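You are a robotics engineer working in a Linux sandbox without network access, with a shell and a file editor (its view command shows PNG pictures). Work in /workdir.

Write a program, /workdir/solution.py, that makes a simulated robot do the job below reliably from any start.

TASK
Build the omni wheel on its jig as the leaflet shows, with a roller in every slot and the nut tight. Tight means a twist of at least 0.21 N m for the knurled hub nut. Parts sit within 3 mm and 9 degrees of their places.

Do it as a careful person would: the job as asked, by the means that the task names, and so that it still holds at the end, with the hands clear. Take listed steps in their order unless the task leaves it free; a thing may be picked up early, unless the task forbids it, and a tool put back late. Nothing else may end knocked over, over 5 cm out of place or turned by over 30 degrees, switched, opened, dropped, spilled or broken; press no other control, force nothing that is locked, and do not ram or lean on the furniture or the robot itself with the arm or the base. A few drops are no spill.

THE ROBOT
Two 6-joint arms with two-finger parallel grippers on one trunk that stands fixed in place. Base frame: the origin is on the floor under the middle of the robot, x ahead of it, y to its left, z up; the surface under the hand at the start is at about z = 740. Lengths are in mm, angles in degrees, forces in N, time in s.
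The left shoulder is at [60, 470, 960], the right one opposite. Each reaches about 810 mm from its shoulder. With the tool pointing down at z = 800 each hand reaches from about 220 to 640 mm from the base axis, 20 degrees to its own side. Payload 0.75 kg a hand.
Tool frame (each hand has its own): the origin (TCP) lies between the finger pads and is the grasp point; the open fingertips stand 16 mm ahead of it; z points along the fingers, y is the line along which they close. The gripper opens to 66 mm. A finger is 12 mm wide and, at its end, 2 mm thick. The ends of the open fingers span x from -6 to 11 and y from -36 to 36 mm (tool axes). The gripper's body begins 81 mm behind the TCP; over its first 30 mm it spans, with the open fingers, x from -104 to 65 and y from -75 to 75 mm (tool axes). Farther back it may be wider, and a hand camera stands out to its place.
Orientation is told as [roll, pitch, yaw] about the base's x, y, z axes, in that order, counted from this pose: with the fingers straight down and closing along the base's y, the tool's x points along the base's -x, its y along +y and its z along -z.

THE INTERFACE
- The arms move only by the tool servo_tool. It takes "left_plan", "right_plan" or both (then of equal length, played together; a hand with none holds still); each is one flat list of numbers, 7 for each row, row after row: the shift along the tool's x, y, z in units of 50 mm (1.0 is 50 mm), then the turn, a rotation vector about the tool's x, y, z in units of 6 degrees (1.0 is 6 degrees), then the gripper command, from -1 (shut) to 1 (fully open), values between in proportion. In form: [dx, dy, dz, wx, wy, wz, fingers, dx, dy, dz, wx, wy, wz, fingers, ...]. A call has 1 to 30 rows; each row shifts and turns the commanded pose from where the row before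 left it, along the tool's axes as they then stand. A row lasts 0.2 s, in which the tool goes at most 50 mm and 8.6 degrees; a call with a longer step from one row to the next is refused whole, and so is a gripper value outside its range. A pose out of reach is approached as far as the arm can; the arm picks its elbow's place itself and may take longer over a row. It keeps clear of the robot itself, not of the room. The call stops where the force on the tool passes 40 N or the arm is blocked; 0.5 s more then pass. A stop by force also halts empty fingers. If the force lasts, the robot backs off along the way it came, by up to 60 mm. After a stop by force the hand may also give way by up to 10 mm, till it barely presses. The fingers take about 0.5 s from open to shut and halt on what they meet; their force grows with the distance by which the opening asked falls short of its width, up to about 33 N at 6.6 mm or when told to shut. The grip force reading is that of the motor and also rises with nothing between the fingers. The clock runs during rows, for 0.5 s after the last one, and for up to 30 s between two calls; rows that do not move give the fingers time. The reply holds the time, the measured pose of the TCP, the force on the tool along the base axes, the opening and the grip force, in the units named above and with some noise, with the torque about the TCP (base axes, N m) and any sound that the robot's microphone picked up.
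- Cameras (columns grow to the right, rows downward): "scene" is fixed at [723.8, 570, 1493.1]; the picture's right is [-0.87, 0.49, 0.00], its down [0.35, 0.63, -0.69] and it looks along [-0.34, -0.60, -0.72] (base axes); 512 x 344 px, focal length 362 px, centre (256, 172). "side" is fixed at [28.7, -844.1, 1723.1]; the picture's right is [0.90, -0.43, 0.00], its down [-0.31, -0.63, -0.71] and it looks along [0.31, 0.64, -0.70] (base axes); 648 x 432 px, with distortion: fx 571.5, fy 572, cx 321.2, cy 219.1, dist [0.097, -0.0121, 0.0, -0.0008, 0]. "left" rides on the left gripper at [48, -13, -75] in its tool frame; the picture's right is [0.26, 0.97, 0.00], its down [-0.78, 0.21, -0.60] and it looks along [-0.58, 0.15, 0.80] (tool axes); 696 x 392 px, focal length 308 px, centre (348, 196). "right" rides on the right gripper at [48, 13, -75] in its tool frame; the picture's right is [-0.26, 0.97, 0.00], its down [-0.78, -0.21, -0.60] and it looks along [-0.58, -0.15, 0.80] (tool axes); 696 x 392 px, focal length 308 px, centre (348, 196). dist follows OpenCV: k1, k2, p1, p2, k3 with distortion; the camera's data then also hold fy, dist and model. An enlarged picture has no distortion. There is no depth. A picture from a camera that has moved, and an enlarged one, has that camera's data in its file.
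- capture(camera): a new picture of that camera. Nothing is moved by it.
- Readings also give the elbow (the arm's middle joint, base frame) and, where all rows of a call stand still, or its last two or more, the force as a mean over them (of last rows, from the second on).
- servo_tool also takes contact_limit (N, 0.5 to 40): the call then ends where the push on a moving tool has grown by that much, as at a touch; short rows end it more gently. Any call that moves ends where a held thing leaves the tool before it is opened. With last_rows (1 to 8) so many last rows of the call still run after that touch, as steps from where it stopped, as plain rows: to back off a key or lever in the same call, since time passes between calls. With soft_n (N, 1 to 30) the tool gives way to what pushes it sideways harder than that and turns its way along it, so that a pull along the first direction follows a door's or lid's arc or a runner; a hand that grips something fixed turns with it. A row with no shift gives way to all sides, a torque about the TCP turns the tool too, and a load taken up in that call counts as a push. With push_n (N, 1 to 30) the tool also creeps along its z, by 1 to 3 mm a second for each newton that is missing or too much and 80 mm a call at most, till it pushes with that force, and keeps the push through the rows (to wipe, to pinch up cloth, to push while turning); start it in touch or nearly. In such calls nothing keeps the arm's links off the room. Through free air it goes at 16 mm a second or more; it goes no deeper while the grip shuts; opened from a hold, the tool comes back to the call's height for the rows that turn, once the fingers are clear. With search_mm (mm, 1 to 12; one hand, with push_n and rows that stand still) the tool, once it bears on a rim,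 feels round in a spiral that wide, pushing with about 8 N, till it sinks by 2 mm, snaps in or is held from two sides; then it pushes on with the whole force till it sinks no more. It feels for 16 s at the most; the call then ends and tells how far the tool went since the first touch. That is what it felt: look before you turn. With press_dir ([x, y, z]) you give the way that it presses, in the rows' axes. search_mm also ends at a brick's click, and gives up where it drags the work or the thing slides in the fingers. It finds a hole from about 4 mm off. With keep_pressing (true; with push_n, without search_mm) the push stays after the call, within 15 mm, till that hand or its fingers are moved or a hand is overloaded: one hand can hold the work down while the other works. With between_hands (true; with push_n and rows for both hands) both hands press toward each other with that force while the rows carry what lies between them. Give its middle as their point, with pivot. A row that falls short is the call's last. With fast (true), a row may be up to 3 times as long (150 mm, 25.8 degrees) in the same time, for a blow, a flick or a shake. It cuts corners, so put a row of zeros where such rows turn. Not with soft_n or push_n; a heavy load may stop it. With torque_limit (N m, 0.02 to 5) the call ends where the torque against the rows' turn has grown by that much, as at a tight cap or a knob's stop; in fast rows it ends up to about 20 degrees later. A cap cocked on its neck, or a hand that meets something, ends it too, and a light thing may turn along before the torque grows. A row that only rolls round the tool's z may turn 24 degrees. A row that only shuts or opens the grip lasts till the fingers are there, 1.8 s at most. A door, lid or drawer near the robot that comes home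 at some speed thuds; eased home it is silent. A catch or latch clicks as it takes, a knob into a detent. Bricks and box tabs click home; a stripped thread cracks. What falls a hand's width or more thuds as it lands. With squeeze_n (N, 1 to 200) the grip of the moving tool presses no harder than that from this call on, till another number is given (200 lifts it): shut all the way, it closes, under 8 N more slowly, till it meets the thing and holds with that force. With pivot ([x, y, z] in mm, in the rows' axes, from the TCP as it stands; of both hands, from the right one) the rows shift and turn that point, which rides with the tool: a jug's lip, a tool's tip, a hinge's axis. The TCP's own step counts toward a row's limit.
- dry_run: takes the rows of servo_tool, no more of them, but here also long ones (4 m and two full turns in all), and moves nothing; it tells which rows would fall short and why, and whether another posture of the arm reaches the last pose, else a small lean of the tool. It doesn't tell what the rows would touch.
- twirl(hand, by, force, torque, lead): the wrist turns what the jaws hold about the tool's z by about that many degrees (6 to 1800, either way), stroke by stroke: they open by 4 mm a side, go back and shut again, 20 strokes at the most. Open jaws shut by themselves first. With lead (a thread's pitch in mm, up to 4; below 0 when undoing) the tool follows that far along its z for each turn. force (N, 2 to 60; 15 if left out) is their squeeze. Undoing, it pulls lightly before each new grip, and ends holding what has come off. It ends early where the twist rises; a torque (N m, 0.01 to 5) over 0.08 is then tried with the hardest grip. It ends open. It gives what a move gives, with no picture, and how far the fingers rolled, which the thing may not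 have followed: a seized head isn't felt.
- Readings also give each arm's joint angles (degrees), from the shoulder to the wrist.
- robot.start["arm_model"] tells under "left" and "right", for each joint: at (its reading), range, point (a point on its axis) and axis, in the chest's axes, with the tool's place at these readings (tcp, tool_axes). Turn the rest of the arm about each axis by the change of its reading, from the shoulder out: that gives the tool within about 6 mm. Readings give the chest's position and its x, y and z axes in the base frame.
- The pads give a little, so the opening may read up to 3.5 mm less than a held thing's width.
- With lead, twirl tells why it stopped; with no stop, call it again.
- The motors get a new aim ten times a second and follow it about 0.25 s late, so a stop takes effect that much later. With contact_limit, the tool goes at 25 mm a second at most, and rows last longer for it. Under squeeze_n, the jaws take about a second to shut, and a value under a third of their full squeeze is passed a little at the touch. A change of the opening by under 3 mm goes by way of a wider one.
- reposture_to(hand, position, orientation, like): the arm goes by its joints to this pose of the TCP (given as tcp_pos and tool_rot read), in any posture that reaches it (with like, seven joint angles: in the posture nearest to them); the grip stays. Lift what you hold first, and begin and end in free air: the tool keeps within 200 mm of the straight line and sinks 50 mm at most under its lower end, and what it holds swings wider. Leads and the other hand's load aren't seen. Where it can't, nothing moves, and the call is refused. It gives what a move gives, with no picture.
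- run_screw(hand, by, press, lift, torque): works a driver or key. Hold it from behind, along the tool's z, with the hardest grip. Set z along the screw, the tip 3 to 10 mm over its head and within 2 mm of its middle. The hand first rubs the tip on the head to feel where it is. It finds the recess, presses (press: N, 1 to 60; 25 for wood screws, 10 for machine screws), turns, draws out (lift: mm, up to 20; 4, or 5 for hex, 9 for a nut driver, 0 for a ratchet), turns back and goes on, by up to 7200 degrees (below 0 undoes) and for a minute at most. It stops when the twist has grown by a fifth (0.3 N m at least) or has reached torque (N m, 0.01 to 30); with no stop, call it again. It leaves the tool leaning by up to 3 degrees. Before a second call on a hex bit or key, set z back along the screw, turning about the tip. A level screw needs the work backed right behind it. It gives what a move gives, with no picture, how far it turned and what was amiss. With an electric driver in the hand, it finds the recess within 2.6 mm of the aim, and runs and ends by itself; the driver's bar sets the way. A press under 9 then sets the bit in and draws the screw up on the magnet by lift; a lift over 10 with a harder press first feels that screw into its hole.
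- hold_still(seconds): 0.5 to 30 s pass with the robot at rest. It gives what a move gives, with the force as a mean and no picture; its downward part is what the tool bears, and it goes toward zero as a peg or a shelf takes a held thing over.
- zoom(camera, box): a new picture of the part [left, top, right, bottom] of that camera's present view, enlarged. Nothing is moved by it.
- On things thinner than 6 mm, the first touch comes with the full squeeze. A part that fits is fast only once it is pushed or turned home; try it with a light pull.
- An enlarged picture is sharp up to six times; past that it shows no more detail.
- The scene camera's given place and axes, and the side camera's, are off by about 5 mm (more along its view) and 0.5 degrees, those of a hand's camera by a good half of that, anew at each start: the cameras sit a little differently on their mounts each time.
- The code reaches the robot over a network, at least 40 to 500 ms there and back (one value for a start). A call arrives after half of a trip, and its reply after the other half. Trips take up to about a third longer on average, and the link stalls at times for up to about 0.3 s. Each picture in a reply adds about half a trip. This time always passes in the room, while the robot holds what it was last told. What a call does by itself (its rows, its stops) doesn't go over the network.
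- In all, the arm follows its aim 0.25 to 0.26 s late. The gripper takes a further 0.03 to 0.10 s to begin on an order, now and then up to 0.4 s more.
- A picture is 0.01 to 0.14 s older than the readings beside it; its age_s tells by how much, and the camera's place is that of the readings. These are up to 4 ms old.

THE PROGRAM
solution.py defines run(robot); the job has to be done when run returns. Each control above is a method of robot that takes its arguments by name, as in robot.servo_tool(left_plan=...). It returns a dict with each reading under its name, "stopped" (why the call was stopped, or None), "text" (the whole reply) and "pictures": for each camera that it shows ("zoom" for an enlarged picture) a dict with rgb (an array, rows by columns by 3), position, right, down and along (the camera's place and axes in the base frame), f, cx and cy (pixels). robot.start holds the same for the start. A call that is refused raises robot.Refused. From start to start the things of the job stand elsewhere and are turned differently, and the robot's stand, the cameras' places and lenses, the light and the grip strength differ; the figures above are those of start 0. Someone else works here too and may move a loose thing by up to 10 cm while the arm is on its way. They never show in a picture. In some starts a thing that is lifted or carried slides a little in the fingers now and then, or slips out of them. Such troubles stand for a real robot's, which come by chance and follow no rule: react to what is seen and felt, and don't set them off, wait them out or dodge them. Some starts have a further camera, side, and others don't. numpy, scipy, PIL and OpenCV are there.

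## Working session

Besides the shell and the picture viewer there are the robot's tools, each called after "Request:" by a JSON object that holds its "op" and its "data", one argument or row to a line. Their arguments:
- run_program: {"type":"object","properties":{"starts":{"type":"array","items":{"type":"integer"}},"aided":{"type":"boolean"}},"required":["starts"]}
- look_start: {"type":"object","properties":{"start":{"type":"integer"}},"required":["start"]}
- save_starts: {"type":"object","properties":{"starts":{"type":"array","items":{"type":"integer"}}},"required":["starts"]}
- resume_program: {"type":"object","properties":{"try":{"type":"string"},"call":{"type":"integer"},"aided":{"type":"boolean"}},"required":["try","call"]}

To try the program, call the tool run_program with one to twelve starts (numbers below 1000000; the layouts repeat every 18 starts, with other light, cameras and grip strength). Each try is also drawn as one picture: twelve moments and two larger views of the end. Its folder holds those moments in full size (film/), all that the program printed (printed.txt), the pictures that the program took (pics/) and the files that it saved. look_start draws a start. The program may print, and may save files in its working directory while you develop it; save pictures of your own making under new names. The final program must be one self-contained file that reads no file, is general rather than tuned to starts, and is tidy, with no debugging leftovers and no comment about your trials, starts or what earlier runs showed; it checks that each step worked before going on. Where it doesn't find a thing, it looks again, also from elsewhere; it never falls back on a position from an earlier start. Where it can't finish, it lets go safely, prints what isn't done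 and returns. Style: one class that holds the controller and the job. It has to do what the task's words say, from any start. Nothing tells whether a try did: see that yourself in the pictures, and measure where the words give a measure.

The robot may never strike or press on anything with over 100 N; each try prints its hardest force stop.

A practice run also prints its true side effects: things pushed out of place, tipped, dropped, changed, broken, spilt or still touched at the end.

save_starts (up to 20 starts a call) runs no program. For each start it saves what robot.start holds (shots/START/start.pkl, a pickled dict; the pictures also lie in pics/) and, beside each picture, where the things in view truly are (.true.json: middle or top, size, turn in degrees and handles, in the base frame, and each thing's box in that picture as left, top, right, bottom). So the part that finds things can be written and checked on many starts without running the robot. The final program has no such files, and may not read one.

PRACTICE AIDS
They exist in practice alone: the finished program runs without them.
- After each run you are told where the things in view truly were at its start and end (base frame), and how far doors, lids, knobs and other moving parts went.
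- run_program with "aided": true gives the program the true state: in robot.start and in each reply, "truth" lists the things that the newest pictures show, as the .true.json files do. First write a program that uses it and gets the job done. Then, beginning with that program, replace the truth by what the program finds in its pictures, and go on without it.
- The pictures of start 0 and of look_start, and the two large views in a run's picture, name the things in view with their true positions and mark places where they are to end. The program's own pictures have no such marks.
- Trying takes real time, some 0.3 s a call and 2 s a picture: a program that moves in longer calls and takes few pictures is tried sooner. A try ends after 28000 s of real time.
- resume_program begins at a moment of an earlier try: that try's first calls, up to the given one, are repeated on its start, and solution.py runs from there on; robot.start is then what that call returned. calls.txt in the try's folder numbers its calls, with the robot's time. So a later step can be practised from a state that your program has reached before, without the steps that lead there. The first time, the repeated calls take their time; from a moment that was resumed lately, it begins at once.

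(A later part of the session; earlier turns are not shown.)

```bash
cd /workdir && cat src/g_job.py
```

```text
    # --------------------------------------------------------------------------------- finding the parts

    def stand_by(self, hand):
        """Takes a hand to its post beside the jig, from where its camera watches the other hand."""
        post = self.viewpoint(hand, self.pose['jig'][:3, 3] + [0, 0, 35], 290, -SIDE[hand] * 105, 40)
        if norm(step_of(inv(self.pose[hand]) @ post)[:3]) > 15:
            self.arms[hand].grip = 1.0
            self.travel(hand, post)

    def look_over(self, hand, tool):
        self.travel(hand, tool)
        self.review(self.look(hand))
        for name in self.things:
            if self.is_loose(name):
                self.remember_place(name)

    def remember_place(self, name):
        place = self.on_table(name)
        self.homes.setdefault(name, place)
        if name in ROLLERS and place[2, 3] > ROLLER_HEIGHT - 3 and norm(place[:2, 3] - self.homes[name][:2, 3]) < 15:
            self.racks[name] = apply(shift(*place[:2, 3]), RACK_PATCH)

    def survey(self):
        """Looks over the table with both hands, which finds the things and calibrates the arms."""
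        self.start_estimate()
        self.tries['survey'] += 1
        views = SURVEY if self.tries['survey'] % 2 else SURVEY[::-1]
        for hand in HANDS:
            self.reposture(hand, view_from(hand, 300, 330, 1000, 30, 0))
        for hand in HANDS:
            self.find_fingers(self.look(hand))
            for view in views + SEARCH:
                if view in views or 'jig' not in self.things:
                    self.look_over(hand, view_from(hand, *view))
            if 'jig' not in self.things:
                raise self.Setback('the jig was not found')
            self.stand_by(hand)
            if self.refine([self.look(hand, self.pose['jig'][:3, 3], 110)], ['jig'])['jig'] < 0.5:
                self.things.clear()
                raise self.Setback(f'the {hand} camera does not show the jig where it should be')
        self.search()

    def search(self):
        """Looks for missing parts: round where they were last, then from one place after another."""
        views = []
        while self.lost:
            point = np.r_[self.lost.pop()[:2], TABLE_HEIGHT]
            for hand in sorted(HANDS, key=lambda hand: norm(point - self.arms[hand].shoulder)):
                views.append((hand, self.viewpoint(hand, point, 280, bearing(self.arms[hand].shoulder - point), 62)))
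        views += [(hand, view_from(hand, *view)) for group in (SURVEY[::-1], SEARCH) for hand in HANDS for view in group]
        for hand, tool in views:
            if len(self.things) < len(PARTS) and self.ease(hand, tool, 0) > 0:
                self.stand_by(OTHER[hand])
                self.look_over(hand, tool)

    def refine(self, pictures, names, rough=0.0):
        shares = self.fit(pictures, names, rough=rough)
        self.log('refine', shares, pictures=pictures, names=names)
        return shares

    def top_plate(self):
        return [name for name in ('spoked plate', 'slotted plate') if name in self.seated][:1]

    def landmarks(self):
        """The things on the jig that are large and plain enough to steer by."""
        return ['jig'] + self.top_plate() + ['hub'] * ('hub' in self.seated)

    def watch(self, hand, point, radius):
        """Pictures of a place from both hands. The parts on the jig may have moved within their play."""
        pictures = [self.look(camera, point, radius) for camera in (hand, OTHER[hand])]
        for name in self.landmarks():
            self.loosen(name, PLAY[name])
        for plate in self.top_plate():
            before, parent = self.snapshot(), self.frames[plate].parent
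            share = self.fit(pictures, ['jig', plate], rough=1.5)[plate]
            self.restore(before)
            if share < 0.6:
                poses = inv(self.pose[parent]) @ self.pose[plate] @ spin('z', [-10, -5, 5, 10])
                found = self.best_fit(pictures, plate, parent, poses, [0.5, 0.5, 0.5, 1, 1, 3], ['jig'], rough=1.5)
                self.log('follow', plate, share, found)
                if found < 0.6:
                    self.restore(before)
        return pictures

    def locate(self, hand, name, anew):
        """Takes a close look at a part that is to be picked up; anew allows for its having moved."""
        kind, before = self.things[name], self.snapshot()
        model = self.models[kind]
        picture = self.look(hand, apply(self.pose[name], model.middle), model.radius + 20)
        if anew and self.is_loose(name):
            spread = [30, 30, 2, 0, 2, 15] if kind == 'roller' else [30, 30, 0, 0, 0, KINDS[kind].stride]
            poses = self.on_table(name) @ spin('z', yaws_of(kind))
            share = self.best_fit([picture], name, 'table', poses, spread, near=3, rough=2.5)
        else:
            self.loosen(name, [0.3, 0.3, 0.1, 0, 0, 0.3])
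            share = self.fit([picture], [name] + self.landmarks() * self.is_astray(name), near=3, rough=1.0)[name]
        seen, coloured = self.shows(picture, name)
        self.log('locate', name, share, seen, coloured, self.on_table(name)[:3, 3], pictures=[picture], names=[name, hand])
        if share < KINDS[kind].share * (1 if anew else 0.7) + 0.2 * (coloured < 0.3):
            self.restore(before)
            self.forget(name)
            raise self.Setback(f'the {kind} is no longer where it was')

    # --------------------------------------------------------------------------------- mounting a part

    def choose(self, seat, names):
        """The best plan to fill a seat; its own hand comes first, and parts that are near and untried."""
        for hands in ([seat.hand], [OTHER[seat.hand]]) if seat.hand else (HANDS,):
            plans = []
            for hand in hands:
                names.sort(key=lambda name: (self.tries[hand, name], norm(self.pose[name][:2, 3] - self.arms[hand].shoulder[:2])))
                plans += itertools.islice(filter(None, (self.plan(hand, name, seat) for name in names)), 1)
            if plans:
                return max(plans, key=lambda plan: plan.merit - self.tries[plan.hand, plan.name])
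        raise self.Setback(f'no {seat.kind} is to be had')

    def take(self, seat, names):
        """Picks up one of the named parts for the seat and gives the plan by which it is held."""
        plan = self.choose(seat, names)
        hand, name = plan.hand, plan.name

        def tool():
            return self.pose[name] @ plan.taken @ plan.grasp

        self.stand_by(OTHER[hand])
        for _ in range(4):
            planned = tool()
            self.log('plan', hand, name, plan.merit, plan.room, plan.drop, plan.width, self.readings_for(hand, planned))
            self.arms[hand].grip = 2 * plan.width / FULLY_OPEN - 1
            self.travel(hand, shift(z=HOVER - NEARLY) @ backed_off(planned, NEARLY))
            self.locate(hand, name, anew=True)
            moved = step_of(inv(planned) @ tool())
            if norm(moved[:3]) < 5 and norm(moved[3:]) < 8:
                break
            plan = self.plan(hand, name, seat)
            if plan is None:
                raise self.Setback(f'the {seat.kind} cannot be reached')
        self.straight(hand, backed_off(tool(), NEARLY))
        self.locate(hand, name, anew=False)
        self.settle(hand, backed_off(tool(), NEARLY), within=1.0, upright=3)
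        self.straight(hand, backed_off(tool(), 0.5), stride=5)
        self.tries[hand, name] += 1
        for rise in (0, 1.5):
            plan.grasp = inv(self.pose[name] @ plan.taken) @ shift(z=rise) @ tool()
            self.settle(hand, tool(), within=0.8, tries=3, upright=1.5)
            self.log('grasp', step_of(inv(tool()) @ self.pose[hand]))
            self.set_fingers(hand, 0, SQUEEZE)
            self.log('shut', self.arms[hand].width, self.reply[hand + '_grip_force'])
            if self.holds(hand, name, 1.3):
                break
            self.set_fingers(hand, plan.width)
        else:
            raise self.Setback(f'the fingers did not take the {seat.kind} cleanly')
        lift, self.arms[hand].plan = self.way_out(name), plan
        if self.is_loose(name):
            self.homes[name] = self.on_table(name)
        self.attach(name, hand, shift(*FINGERTIP), [1.5, 0.3, 1.5, 1, 3, 1],
                    rest=shift(*np.negative(FINGERTIP)) @ inv(plan.grasp))
        self.update_poses()
        self.straight(hand, shift(z=lift) @ self.pose[hand], learn=False)
        return plan

    def holds(self, hand, name, tolerance):
        return abs(self.arms[hand].width + PAD_GIVE - KINDS[self.things[name]].width) < tolerance

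    def way_out(self, name):
        """How far a part has to be lifted to be free, also of the stud."""
        x, y, z = (inv(self.pose['jig']) @ self.pose[name])[:3, 3]
        return max(LIFT, STUD_TOP + 10 - z) if np.hypot(x, y) < 10 and name != 'hub' else LIFT

    def measure(self, hand, seat):
        """Measures the held part against the wheel, with the cameras of both hands."""
        name = self.held_by(hand)
        if not self.holds(hand, name, 3.5):
            raise self.Setback(f'the {seat.kind} is no longer in the fingers')
        self.attach(name, hand, shift(*FINGERTIP), [2.5, 0.5, 2.5, 1.5, 5, 1.5],
                    rest=shift(*np.negative(FINGERTIP)) @ inv(self.pose[hand]) @ self.pose[name])
        model = self.model_of(name)
        ends = apply(self.pose[name], model.middle), (self.pose[seat.parent] @ seat.pose)[:3, 3]
        pictures = self.watch(hand, np.mean(ends, 0), max(model.radius, 30) + norm(ends[0] - ends[1]) / 2)
        held, before = inv(self.pose[hand]) @ self.pose[name], self.snapshot()
        share = self.refine(pictures, self.landmarks() + [name], rough=1.5)[name]
        if share < KINDS[seat.kind].share:
            self.restore(before)
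            poses = shift(*FINGERTIP) @ spin('y', [0, -15, 15, -30, 30]) @ shift(*np.negative(FINGERTIP)) @ held
            share = self.best_fit(pictures, name, hand, poses, [5, 5, 5, 6, 6, 6], self.landmarks(), near=8, rough=2.5)
        self.log('in hand', share, step_of(inv(self.pose[name]) @ self.pose[hand] @ inv(self.arms[hand].plan.grasp)), self.doubt(name, seat.parent), pictures=pictures * int(share < 0.5), names=[name])

    def tool_at(self, plan, height):
        """The hand's pose with its part at that height over the seat."""
        part = self.pose[plan.seat.parent] @ shift(z=height) @ plan.seat.pose @ plan.set
        return part @ inv(self.pose[plan.name]) @ self.pose[plan.hand]

    def height_of(self, plan):
        return (inv(self.pose[plan.seat.parent]) @ self.pose[plan.name])[2, 3] - plan.seat.pose[2, 3]

    def bring_over(self, plan):
        """Carries the held part to above its seat and measures how it lies in the fingers."""
        for _ in range(3):
            self.travel(plan.hand, self.tool_at(plan, plan.seat.gates[0] + 10))
            self.measure(plan.hand, plan.seat)
            slid = step_of(inv(self.pose[plan.name] @ plan.grasp) @ self.pose[plan.hand])
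            if norm(slid[:3]) < 4 and norm(slid[3:]) < 10:
                return
            self.replan(plan, plan.seat)

    def line_up(self, plan, height):
        origin, within = (inv(self.pose[plan.hand]) @ self.pose[plan.name])[:3, 3], plan.seat.within
        self.straight(plan.hand, self.tool_at(plan, height))
        self.settle(plan.hand, self.tool_at(plan, height), within, origin, upright=2.5 / within)

    def wiggle(self, plan, height, radius):
        """Circles the held part and rocks it to and fro, pressing it down toward that height."""
        time = np.linspace(0, 2 * np.pi, 21)[1:]
        reach, axis = radius * np.abs(np.sin(time / 2)) ** 0.7, shift(*self.pose[plan.name][:3, 3])
        sway = shift(reach * np.cos(2 * time), reach * np.sin(2 * time)) @ axis @ spin('z', 2.5 * np.sin(3 * time)) @ inv(axis)
        self.drive(plan.hand, self.readings_for(plan.hand, sway @ self.tool_at(plan, height)), learn=False)

    def pass_gate(self, plan, gate):
        """Leads the held part past a rim. Where it catches it is wiggled, or lifted and measured anew."""
        below, through = max(gate - 6, plan.drop), max(gate - 2.5, 2)
        for attempt in range(5):
            self.line_up(plan, gate + 3)
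            self.straight(plan.hand, self.tool_at(plan, below), stride=4.5, learn=False)
            self.log('gate', gate, self.height_of(plan), step_of(inv(self.tool_at(plan, below)) @ self.pose[plan.hand]), self.reply[plan.hand + '_contact_force'])
            if self.height_of(plan) > through and plan.seat.kind != 'roller':
                self.wiggle(plan, below, 2 + attempt / 2)
                self.log('wiggled', gate, self.height_of(plan), step_of(inv(self.tool_at(plan, below)) @ self.pose[plan.hand]), self.reply[plan.hand + '_contact_force'])
            if self.height_of(plan) < through:
                return
            self.straight(plan.hand, self.tool_at(plan, gate + 5), learn=False)
            self.measure(plan.hand, plan.seat)
        raise self.Setback(f'the {plan.seat.kind} does not go in')

    def lower(self, plan):
        """Takes the held part the rest of the way down."""
        for press in (0, 4):
            left = self.height_of(plan) - plan.drop
            if left > 1.5:
                self.straight(plan.hand, self.tool_at(plan, plan.drop - min(left, press)), stride=5, learn=False)
        self.log('down', self.height_of(plan), step_of(inv(self.tool_at(plan, plan.drop)) @ self.pose[plan.hand]))

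    def let_go(self, plan):
        self.set_fingers(plan.hand, plan.parting)
        self.attach(plan.name, plan.seat.parent, plan.seat.pose @ plan.set, [1, 1, 2, 2, 2, 3])
        self.withdraw(plan.hand, plan.seat.gates[0] + 8)

    def withdraw(self, hand, lift):
        """Draws open fingers off a part and up."""
        clear = backed_off(self.pose[hand], 12)
        path = np.r_[slide(self.pose[hand], clear, 3), slide(clear, shift(z=lift) @ clear, 2 + int(lift / 10))]
        self.drive(hand, self.readings_for(hand, path), learn=False)

    def sits(self, pictures, seat, name):
        """Whether the pictures show a part in its place; one that they do not show at all is forgotten."""
        about, place = KINDS[seat.kind], inv(self.pose[seat.parent]) @ self.pose[name]
        others = [other for other in self.landmarks() if other != name]
        share = self.best_fit(pictures, name, seat.parent, [place], [1, 1, 2, 2, 2, 3], others, rough=1.5)
        if share < about.share:
            poses = [place @ shift(z=z) @ spin(axis, angle) for z, size in ((0, 0), (4, 6), (8, 20))
                     for axis in 'xy' for angle in {size, -size}]
            share = self.best_fit(pictures, name, seat.parent, poses[1:], [3, 3, 3, 8, 8, 8], near=4, rough=2.5)
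        off = inv(self.pose[seat.parent] @ seat.pose) @ self.pose[name]
        if seat.kind == 'roller':
            askew = np.degrees(np.arccos(min(abs(off[0, 0]), 1))) / 8
        else:
            askew = max(tilt(off) / 2.5, abs(wrap(bearing(off[:2, 0]), about.period)) / 8 if about.period else 0)
        self.log('sits', name, share, off[:3, 3], askew, pictures=pictures, names=others + [name])
        if share < about.share:
            self.forget(name)
        return name in self.things and norm(off[:3, 3]) < 2 and askew < 1

    def check(self, seat, name, hand):
        """Notes a part as seated if both cameras show it so."""
        model = self.model_of(name)
        if not self.sits(self.watch(hand, apply(self.pose[name], model.middle), model.radius + 20), seat, name):
            raise self.Setback(f'the {seat.label} does not sit in its place')
        self.seated[seat.label] = name

    def inspect(self, seats):
        """Whether the parts of these seats are still in them, as seen from both posts."""
        for hand in HANDS:
            self.stand_by(hand)
        pictures = self.watch(HANDS[0], apply(self.pose['hub'], [0, 0, 28]), 62)
        self.refine(pictures, self.landmarks(), rough=1.5)
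        for seat in seats:
            if not self.sits(pictures, seat, self.seated[seat.label]):
                del self.seated[seat.label]
                raise self.Setback(f'the {seat.label} is no longer in its place')

    def mount(self, seat, names):
        if seat.kind == 'roller':
            azimuth = 30 * round((seat.azimuth - bearing(self.pose[seat.parent][:2, 0])) / 30)
            seat.pose = spin('z', azimuth) @ shift(52.3, 0, 12) @ spin('z', 90)
        plan = self.take(seat, names)
        self.bring_over(plan)
        for gate in seat.gates:
            self.pass_gate(plan, gate)
        self.lower(plan)
        if seat.kind == 'nut':
            self.start_nut(plan.hand)
        else:
            self.let_go(plan)
            self.check(seat, plan.name, plan.hand)
```

```bash
cd /workdir && cat src/g_nut.py src/h_run.py; cat mock.py /tmp/m.py
```

```text
    # --------------------------------------------------------------------------------- the nut

    def nut_height(self):
        return (inv(self.pose['hub']) @ self.pose['nut'])[2, 3]

    def round_stud(self, headings, heights, grasp):
        return self.pose['hub'] @ shift(z=heights) @ spin('z', headings) @ grasp

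    def stroke_for(self, hand, grasps):
        """The grasp with which the hand swings farthest round the stud, and that swing."""
        headings = np.arange(-90, 91) + bearing(self.pose['hub'][:3, 3] - self.arms[hand].shoulder) - bearing(self.pose['hub'][:3, 0])
        strokes = []
        for grasp in grasps:
            joints = np.array([self.readings_for(hand, self.round_stud(headings, z, grasp)) for z in (NUT_HOME, NUT_START)])
            fine = ((joint_room(joints) > 2) & (joints[..., 2] > 42)).all(0)
            if fine[90]:
                ends = np.flatnonzero(~fine)
                first, last = headings[ends[ends > 90].min() - 1], headings[ends[ends < 90].max() + 1]
                strokes.append(Record(hand=hand, grasp=grasp, middle=(first + last) / 2, span=first - last))
        if not strokes:
            raise self.Setback(f'the {hand} hand cannot turn the nut')
        return max(strokes, key=lambda stroke: stroke.span)

    def swing(self, stroke, to, heights, stride=5.0, **options):
        """Takes the hand round the stud to so many degrees off the stroke's middle, and between the heights."""
        turned = inv(self.round_stud(stroke.middle, 0, shift())) @ self.pose[stroke.hand] @ inv(stroke.grasp)
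        start = bearing(turned[:2, 0])
        time = np.linspace(0, 1, int(abs(to - start) / stride) + 3)[1:]
        time = (time + time ** 2 * (3 - 2 * time)) / 2
        tools = self.round_stud(stroke.middle + start + (to - start) * time, np.interp(time, [0, 1], heights), stroke.grasp)
        self.drive(stroke.hand, self.readings_for(stroke.hand, tools), **options)

    def twist(self, hand):
        """The reading of the torque against a clockwise turn round the stud, in N m."""
        lever = (self.pose[hand][:3, 3] - self.pose['hub'][:3, 3]) / 1000
        return self.reply[hand + '_wrist_torque'][2] + cross(lever, np.array(self.reply[hand + '_contact_force']))[2]

    def see_nut(self, hand, height):
        """Measures how high the nut stands on the stud."""
        self.attach('nut', 'hub', shift(z=height), [0.3, 0.3, 1.5, 1, 1, 0])
        pictures = self.watch(hand, apply(self.pose['hub'], [0, 0, 45]), 45)
        shares = self.refine(pictures, self.landmarks() + ['nut'], rough=1.0)
        self.log('nut', height, self.nut_height(), self.state[self.frames['hub'].at], self.state[self.frames['nut'].at])
        if shares['nut'] < KINDS['nut'].share:
            raise self.Setback('the nut is not to be seen on the stud')
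        return self.nut_height()

    def start_nut(self, hand):
        """Turns the held nut back and then into the thread, and lets go of it."""
        stroke = self.stroke_for(hand, [inv(self.pose['nut']) @ self.pose[hand]])
        for end in (stroke.span / 2, -stroke.span / 2):
            self.swing(stroke, end, [NUT_START - 1.5] * 2, learn=False)
        self.log('started', self.twist(hand))
        self.set_fingers(hand, NUT_PARTING)
        self.attach('nut', 'hub', shift(z=NUT_START), np.zeros(6))
        self.update_poses()
        self.seated['nut'], self.turner = 'nut', hand
        self.withdraw(hand, 10)

    def grip_nut(self, hand, tool):
        """Shuts the fingers on the nut, and on nothing else; gives how much too high they are."""
        corner = PAD[1] * [1, 0, 1]
        for _ in range(4):
            if self.settle(hand, tool, 1.3, corner, tries=5, upright=1.5) > 2:
                continue
            self.set_fingers(hand, 0)
            miss = apply(self.pose[hand], corner) - apply(tool, corner)
            self.log('grip', miss, self.arms[hand].width, self.reply[hand + '_grip_force'], self.twist(hand))
            if 25 < self.arms[hand].width < 30.3 and norm(miss) < 5:
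                return miss[2]
            self.set_fingers(hand, NUT_PARTING)
            self.see_nut(hand, self.nut_height())
        raise self.Setback('the fingers do not take the nut')

    def turn_nut(self, stroke, height, angle, limit=TWIST):
        """One stroke, clockwise for an angle over 0; tells whether the twist stopped it."""
        hand, level = stroke.hand, height - self.depth
        self.swing(stroke, angle / 2, [level] * 2, stride=7)
        level += min(self.grip_nut(hand, self.round_stud(stroke.middle + angle / 2, level, stroke.grasp)), 1) - 0.7
        try:
            self.swing(stroke, -angle / 2, [level, level - PITCH * angle / 360], learn=False, torque_limit=limit)
        except self.Setback:
            if 'torque' not in str(self.reply['stopped']):
                raise
        self.log('turn', angle, limit, stroke, level)
        stopped = bool(self.reply['stopped'])
        self.set_fingers(hand, NUT_PARTING)
        return stopped

    def reach_round_nut(self):
        """Brings the open fingers round the nut and gives the stroke for turning it."""
        hand = self.turner
        stroke = self.stroke_for(hand, TURNING_GRASPS)
        self.stand_by(OTHER[hand])
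        self.arms[hand].grip = 2 * NUT_PARTING / FULLY_OPEN - 1
        self.travel(hand, self.round_stud(stroke.middle, self.nut_height() + 22, stroke.grasp))
        height = self.see_nut(hand, self.nut_height())
        self.settle(hand, self.round_stud(stroke.middle, height + 20, stroke.grasp), 1.0, upright=3)
        self.straight(hand, self.round_stud(stroke.middle, height - self.depth, stroke.grasp), stride=5)
        return stroke

    def screw(self):
        """Runs the nut down in long strokes and tightens it in short ones, until the twist stops them."""
        stroke = self.reach_round_nut()
        height = lowest = self.nut_height()
        idle = stops = 0
        while stops < 2 and idle < 6:
            ahead = max(height - NUT_HOME, 0) / PITCH * 360
            angle = min(ahead + LAST_TURN, stroke.span) if stops + idle == 0 else LAST_TURN
            strokes = 1 if ahead < 4 * stroke.span or ahead > 1900 else 3
            stopped = any(self.turn_nut(stroke, height - PITCH * angle / 360 * k, angle) for k in range(strokes))
            height = self.see_nut(stroke.hand, height - PITCH * min(angle * strokes, ahead) / 360)
            stops = stops + 1 if stopped else stops * (height > lowest - 0.1)
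            idle, lowest = (0, height) if height < lowest - 0.1 else (idle + 1, lowest)
        self.log('checkpoint', 'home', height, stops, idle)
        if height > NUT_HOME + 1.5:
            for _ in range(int((NUT_START - height) / PITCH * 360 / stroke.span) + 1):
                self.turn_nut(stroke, height, -stroke.span, 2 * TWIST)
            raise self.Setback('the nut does not run down')
        self.after(stroke, height)
        self.withdraw(stroke.hand, 30)
        self.tight = True

    depth = 1.5

    def after(self, stroke, height):
        pass

    # --------------------------------------------------------------------------------- the job

    def put_back(self, hand):
        """Sets the held part down where it was found."""
        plan = self.arms[hand].plan
        seat = seat_for(self.things[plan.name], 'table', self.homes[plan.name], [5], 1.5)
        self.straight(hand, shift(z=self.way_out(plan.name)) @ self.pose[hand], learn=False)
        self.replan(plan, seat)
        self.bring_over(plan)
        self.line_up(plan, 7)
        self.lower(plan)
        self.let_go(plan)

    def clear_hands(self):
        """Leaves both hands empty and away from the things."""
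        for hand, arm in self.arms.items():
            self.send(hand, [arm.aim] * 3)
            name = self.held_by(hand)
            if name and self.holds(hand, name, 3.5):
                self.put_back(hand)
                continue
            if name:
                self.forget(name)
            if self.on_table(hand)[2, 3] < 100:
                if arm.grip == -1:
                    self.set_fingers(hand, max(arm.width + 8, 26))
                self.withdraw(hand, 30)
            if name and norm(self.lost[-1][:2] - self.pose['jig'][:2, 3]) < 80:
                self.things[name] = arm.plan.seat.kind
                self.attach(name, arm.plan.seat.parent, arm.plan.seat.pose @ arm.plan.set, np.zeros(6))
                self.update_poses()
                self.check(arm.plan.seat, name, hand)

    def advance(self, seats):
        """Does the next step of the job."""
        seat = next((seat for seat in seats if seat.label not in self.seated), None)
        if seat is None:
            self.screw()
            return self.inspect([seat for seat in seats if seat.kind == 'spoked plate'])
        self.log('checkpoint', seat.label)
        if self.lost or not any(name in self.things and name not in self.seated.values() for name in NAMES[seat.kind]):
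            self.search()
        names = [name for name in NAMES[seat.kind] if name in self.things and name not in self.seated.values()]
        astray = [name for name in names if self.is_astray(name)]
        if seat.kind == 'spoked plate':
            if astray:
                self.put_back(self.take(seat, astray).hand)
            self.inspect([seat for seat in seats if seat.kind in ('slotted plate', 'roller')])
        self.mount(seat, astray or names)

    def build(self, seats=SEATS, patience=12):
        setbacks, troubled = 0, False
        while not self.tight and setbacks < patience:
            try:
                if troubled:
                    troubled = False
                    self.clear_hands()
                if 'jig' not in self.things:
                    self.survey()
                self.advance(seats)
            except (self.Setback, self.robot.Refused) as setback:
                print(f'Setback: {setback}')
                self.log('SETBACK', setback)
                setbacks, troubled = setbacks + 1, True
"""kinematic stand-in for smoke tests of the job logic (no vision, no contact)"""
from dbg import *
class Fake:
    class Refused(Exception): pass
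    def __init__(s,b):
        s.b=b;s.n=0;s.aim={h:b.arms[h].aim.copy() for h in HANDS};s.j={h:b.arms[h].joints.copy() for h in HANDS};s.w={h:66.0 for h in HANDS};s.t=0;s.start={};s.log=[];s.turned=0;s.hook=None
    def reply(s,stopped=None):
        r=dict(stopped=stopped,text='',time_s=s.t)
        for h in HANDS:
            T=joint_frames(s.b.arms[h].shoulder,s.j[h])[-1]
            r[h+'_tcp_pos']=T[:3,3];r[h+'_tool_rot']=Rotation.from_matrix((T@DOWN)[:3,:3]).as_euler('xyz',degrees=True)
            r[h+'_width']=s.w[h];r[h+'_grip_force']=0.;r[h+'_contact_force']=[0,0,0];r[h+'_wrist_torque']=[0,0,0]
        return r
    def servo_tool(s,**a):
        s.n+=1;stop=None
        for h in HANDS:
            if h+'_plan' not in a: continue
            rows=np.reshape(a[h+'_plan'],(-1,7));assert len(rows)<=30 and np.isfinite(rows).all()
            for r in rows:
                s.aim[h]=s.aim[h]@motion(r[:6]*[50,50,50,6,6,6]);s.t+=.2
            q=joints_for(s.b.arms[h].shoulder,s.aim[h]);assert np.isfinite(q).all(),'out of reach'
            s.j[h]=q-friction_lag(q,s.b.arms[h].way)
            g=rows[-1,6]
            if g>-1: s.w[h]=(g+1)*33
            elif not s.b.held_by(h):
                tip=apply(s.b.pose[h],FINGERTIP);n=min((n for n in s.b.things if n!='jig'),key=lambda n:norm(apply(s.b.pose[n],s.b.model_of(n).middle)-tip))
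                s.w[h]=KINDS[s.b.things[n]].width-0.9
            if 'torque_limit' in a:
                s.turned+=1
                if s.turned>getattr(s,'strokes',28): stop='the torque has grown';s.aim[h]=joint_frames(s.b.arms[h].shoulder,s.j[h])[-1]
            if s.hook: stop=s.hook(s,h,a) or stop
        s.t+=.7
        return s.reply(stop)
    def reposture_to(s,hand,position,orientation):
        s.n+=1;T=shift(*position);T[:3,:3]=Rotation.from_euler('xyz',orientation,degrees=True).as_matrix();s.aim[hand]=T@DOWN
        s.j[hand]=joints_for(s.b.arms[hand].shoulder,s.aim[hand]);return s.reply()
def mock(cls,ck,quiet=('settle','refine','checkpoint','grasp','shut','locate','gate','down','in hand')):
    class M(cls):
        share=staticmethod(lambda name:0.8)
        def log(s,*w,pictures=(),names=()):
            if w[0] not in quiet: print(s.robot.n,*map(fmt,w))
        def look(s,camera,point=None,radius=0.):
            s.robot.n+=1;s.update_poses();return Record(camera=camera)
        def fit(s,pictures,names,near=0,rough=0):
            s.update_poses();return {n:s.share(n) for n in names}
        def shows(s,p,n): return 1.,1.
        def review(s,p): pass
    b=M.__new__(M);b.models={k:mesh(a.solids) for k,a in KINDS.items()}
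    b.__dict__.update(pickle.load(open(ck,'rb')));b.robot=Fake(b);b.reply=b.robot.reply();return b
import sys,glob;sys.path.insert(0,'/workdir')
from mock import *
from nutexp import Exp
ck='/workdir/runs/020_start3/ck_18.pkl'
b=mock(Exp,ck);b.more=True;b.lost=[]
for a in b.arms.values(): a.held_up=np.zeros(6)
ev={3:'slip',9:'slip',14:'stop',20:'stop'};cnt=[0]
def hook(s,h,a):
    if b.held_by(h) and len(a[h+'_plan'])>70:
        cnt[0]+=1;e=ev.get(cnt[0])
        if e: 
            s.aim[h]=joint_frames(b.arms[h].shoulder,s.j[h])[-1]
            if e=='slip':
                s.w[h]=0.;n=b.held_by(h);b._back=(n,b.things[n])
            return e
b.robot.hook=hook
def review(p):
    if getattr(b,'_back',None) and b._back[0] not in b.things:
        n,k=b._back;b.things[n]=k;b.attach(n,'table',b.homes[n],np.zeros(6));b.update_poses()
b.review=review
b.build();print(b.robot.t,b.tight)
st=b.stroke_for('left',TURNING_GRASPS);Exp.log(b,'turn',35,.3,st,53.);print(open('log.txt').read()[-200:])
```

```bash
cd /workdir && ls runs | tail -15; ls runs/022_start34 | head -30; sed -n 1,400p runs/022_start34/log.txt | grep -E "turn|nut|grip|checkpoint" | cut -c1-200 | tail -60
```

```text
021_start6
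021_start7
021_start8
022_start15
022_start16
022_start34
022_start39
022_start41
022_start42
022_start43
022_start44
022_start47
022_start48
022_start5
022_start50
calls.txt
ck_100.pkl
ck_120.pkl
ck_18.pkl
ck_405.pkl
ck_47.pkl
ck_491.pkl
ck_73.pkl
film
film.png
log.pkl
log.txt
o
pics
printed.txt
s
solution.py
381 grip [0.71 0.85 2.85] 28.00 20.70 -0.03
382 turn 35.00 lim 0.30 got 31.38 e [5.33 2.25 4.63] M -0.07 w 24.50 20.90 STOP 
385 refine {jig:0.87 slotted plate:0.68 spoked plate:0.77 hub:0.00 nut:0.86}
385 nut 54.80 54.88 [0.26 0.69 0.55 0.04 -0.10 -0.63] [0.03 0.03 0.08 0.10 0.13 -0.00]
388 grip [0.48 0.44 2.24] 27.80 21.00 0.05
389 turn 35.00 lim 0.30 got 34.62 e [3.14 0.02 4.70] M 0.18 w 25.20 21.40  
392 refine {jig:0.91 slotted plate:0.75 spoked plate:0.76 hub:0.00 nut:0.87}
392 nut 54.76 54.88 [0.32 0.74 0.56 0.02 -0.05 -0.70] [0.04 0.04 0.12 0.16 -0.03 0.00]
394 grip [0.85 0.15 -0.59] 28.00 21.00 -0.08
395 turn 35.00 lim 0.30 got 34.30 e [3.80 -0.07 3.93] M 0.21 w 25.30 20.70  
398 refine {jig:0.86 slotted plate:0.70 spoked plate:0.76 hub:0.00 nut:0.89}
398 nut 54.76 54.93 [0.26 0.71 0.57 0.09 -0.10 -0.46] [-0.04 -0.03 0.18 0.11 0.04 -0.00]
401 grip [-0.47 0.04 -0.06] 28.00 21.00 -0.01
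402 turn 35.00 lim 0.30 got 34.58 e [3.06 -0.23 3.91] M 0.11 w 25.40 21.10  
405 refine {jig:0.87 slotted plate:0.71 spoked plate:0.77 hub:0.00 nut:0.88}
405 nut 54.81 54.89 [0.17 0.76 0.58 0.08 -0.18 -0.51] [-0.08 0.02 0.08 0.13 0.10 -0.00]
405 checkpoint home 54.89 1 6
408 grip [0.20 0.35 0.11] 27.90 21.20 0.05
409 turn 35 lim 0.40 got 34.65 e [3.29 0.38 4.13] M 0.15 w 25.80 21.00  
414 grip [-0.47 -0.79 0.65] 28.60 21.20 -0.01
415 turn 35 lim 0.40 got 33.45 e [2.87 1.54 4.35] M -0.04 w 25.80 21.10 STOP 
418 refine {jig:0.90 slotted plate:0.75 spoked plate:0.78 hub:0.00 nut:0.90}
418 nut 54.89 54.86 [0.22 0.80 0.58 0.09 -0.10 -0.80] [0.04 0.03 -0.03 0.18 0.12 0.00]
420 grip [1.49 1.65 -0.97] 27.60 20.90 0.06
421 turn 35 lim 0.50 got 34.34 e [5.06 0.59 3.75] M 0.13 w 25.10 20.70  
425 grip [0.37 0.32 -0.58] 28.10 21.00 0.02
426 turn 35 lim 0.50 got 34.27 e [3.82 0.32 3.74] M 0.23 w 25.60 20.50  
430 grip [-0.16 0.46 0.08] 28.50 21.30 -0.00
431 turn -35 lim 0.15 got -15.66 e [1.73 0.23 1.72] M 0.04 w 27.10 20.60 STOP 
434 refine {jig:0.86 slotted plate:0.34 spoked plate:0.78 hub:0.03 nut:0.90}
434 nut 54.86 54.71 [0.25 0.79 0.63 0.11 -0.10 -0.56] [0.06 0.03 -0.15 -0.00 -0.03 -0.00]
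438 grip [0.90 0.59 0.43] 27.40 21.30 -0.02
439 turn -35 lim 0.20 got -34.98 e [1.71 2.98 2.29] M -0.18 w 25.60 21.10  
442 refine {jig:0.79 slotted plate:0.65 spoked plate:0.78 hub:0.07 nut:0.87}
442 nut 54.86 54.67 [0.30 0.83 0.66 0.14 -0.07 -0.40] [0.07 0.08 -0.19 0.27 -0.19 -0.00]
445 grip [-1.25 -0.13 -0.04] 28.40 21.30 0.03
446 turn -35 lim 0.25 got -35.18 e [1.35 2.71 2.18] M -0.18 w 25.80 20.80  
449 refine {jig:0.87 slotted plate:0.73 spoked plate:0.78 hub:0.07 nut:0.86}
449 nut 54.86 54.63 [0.32 0.86 0.70 0.19 -0.09 -0.21] [0.03 0.07 -0.23 0.25 -0.17 -0.00]
455 grip [-0.39 -0.80 -1.00] 28.30 20.60 -0.04
456 turn -35 lim 0.30 got -34.93 e [0.59 1.36 2.47] M -0.12 w 26.00 20.90  
459 refine {jig:0.87 slotted plate:0.70 spoked plate:0.78 hub:0.17 nut:0.84}
459 nut 54.86 54.57 [0.27 0.92 0.74 0.19 -0.18 -0.37] [0.00 0.10 -0.29 0.27 -0.14 0.00]
462 grip [0.49 -1.00 -0.08] 28.50 21.10 0.04
463 turn -35 lim 0.40 got -34.71 e [0.80 1.94 3.04] M -0.21 w 25.80 21.70  
466 refine {jig:0.82 slotted plate:0.72 spoked plate:0.78 hub:0.17 nut:0.88}
466 nut 54.86 54.56 [0.31 0.95 0.79 0.22 -0.19 -0.02] [0.03 0.08 -0.30 0.24 -0.19 0.00]
469 grip [-0.66 0.19 -0.05] 28.00 20.80 0.00
470 turn -35 lim 0.50 got -35.04 e [0.56 1.41 3.13] M -0.18 w 25.80 20.80  
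473 refine {jig:0.80 slotted plate:0.67 spoked plate:0.79 hub:0.17 nut:0.86}
473 nut 54.86 54.49 [0.34 0.99 0.82 0.25 -0.20 0.15] [0.02 0.06 -0.37 0.19 -0.13 0.00]
476 grip [-0.78 -0.02 -0.99] 28.50 20.80 -0.04
477 turn -35 lim 0.50 got -34.69 e [0.80 1.94 2.98] M -0.19 w 26.10 20.40  
480 refine {jig:0.82 slotted plate:0.71 spoked plate:0.78 hub:0.30 nut:0.85}
480 nut 54.86 54.44 [0.41 1.05 0.84 0.24 -0.17 0.15] [0.08 0.08 -0.42 0.17 -0.20 0.00]
483 grip [-0.11 0.42 -1.24] 28.70 20.50 -0.10
484 turn -35 lim 0.50 got -35.23 e [0.98 1.92 2.39] M -0.21 w 26.10 21.30  
487 refine {jig:0.81 slotted plate:0.68 spoked plate:0.77 hub:0.23 nut:0.88}
487 nut 54.86 54.42 [0.42 1.09 0.87 0.26 -0.20 0.26] [0.01 0.08 -0.44 0.19 -0.15 -0.00]
491 checkpoint end, cpu 114.31
```

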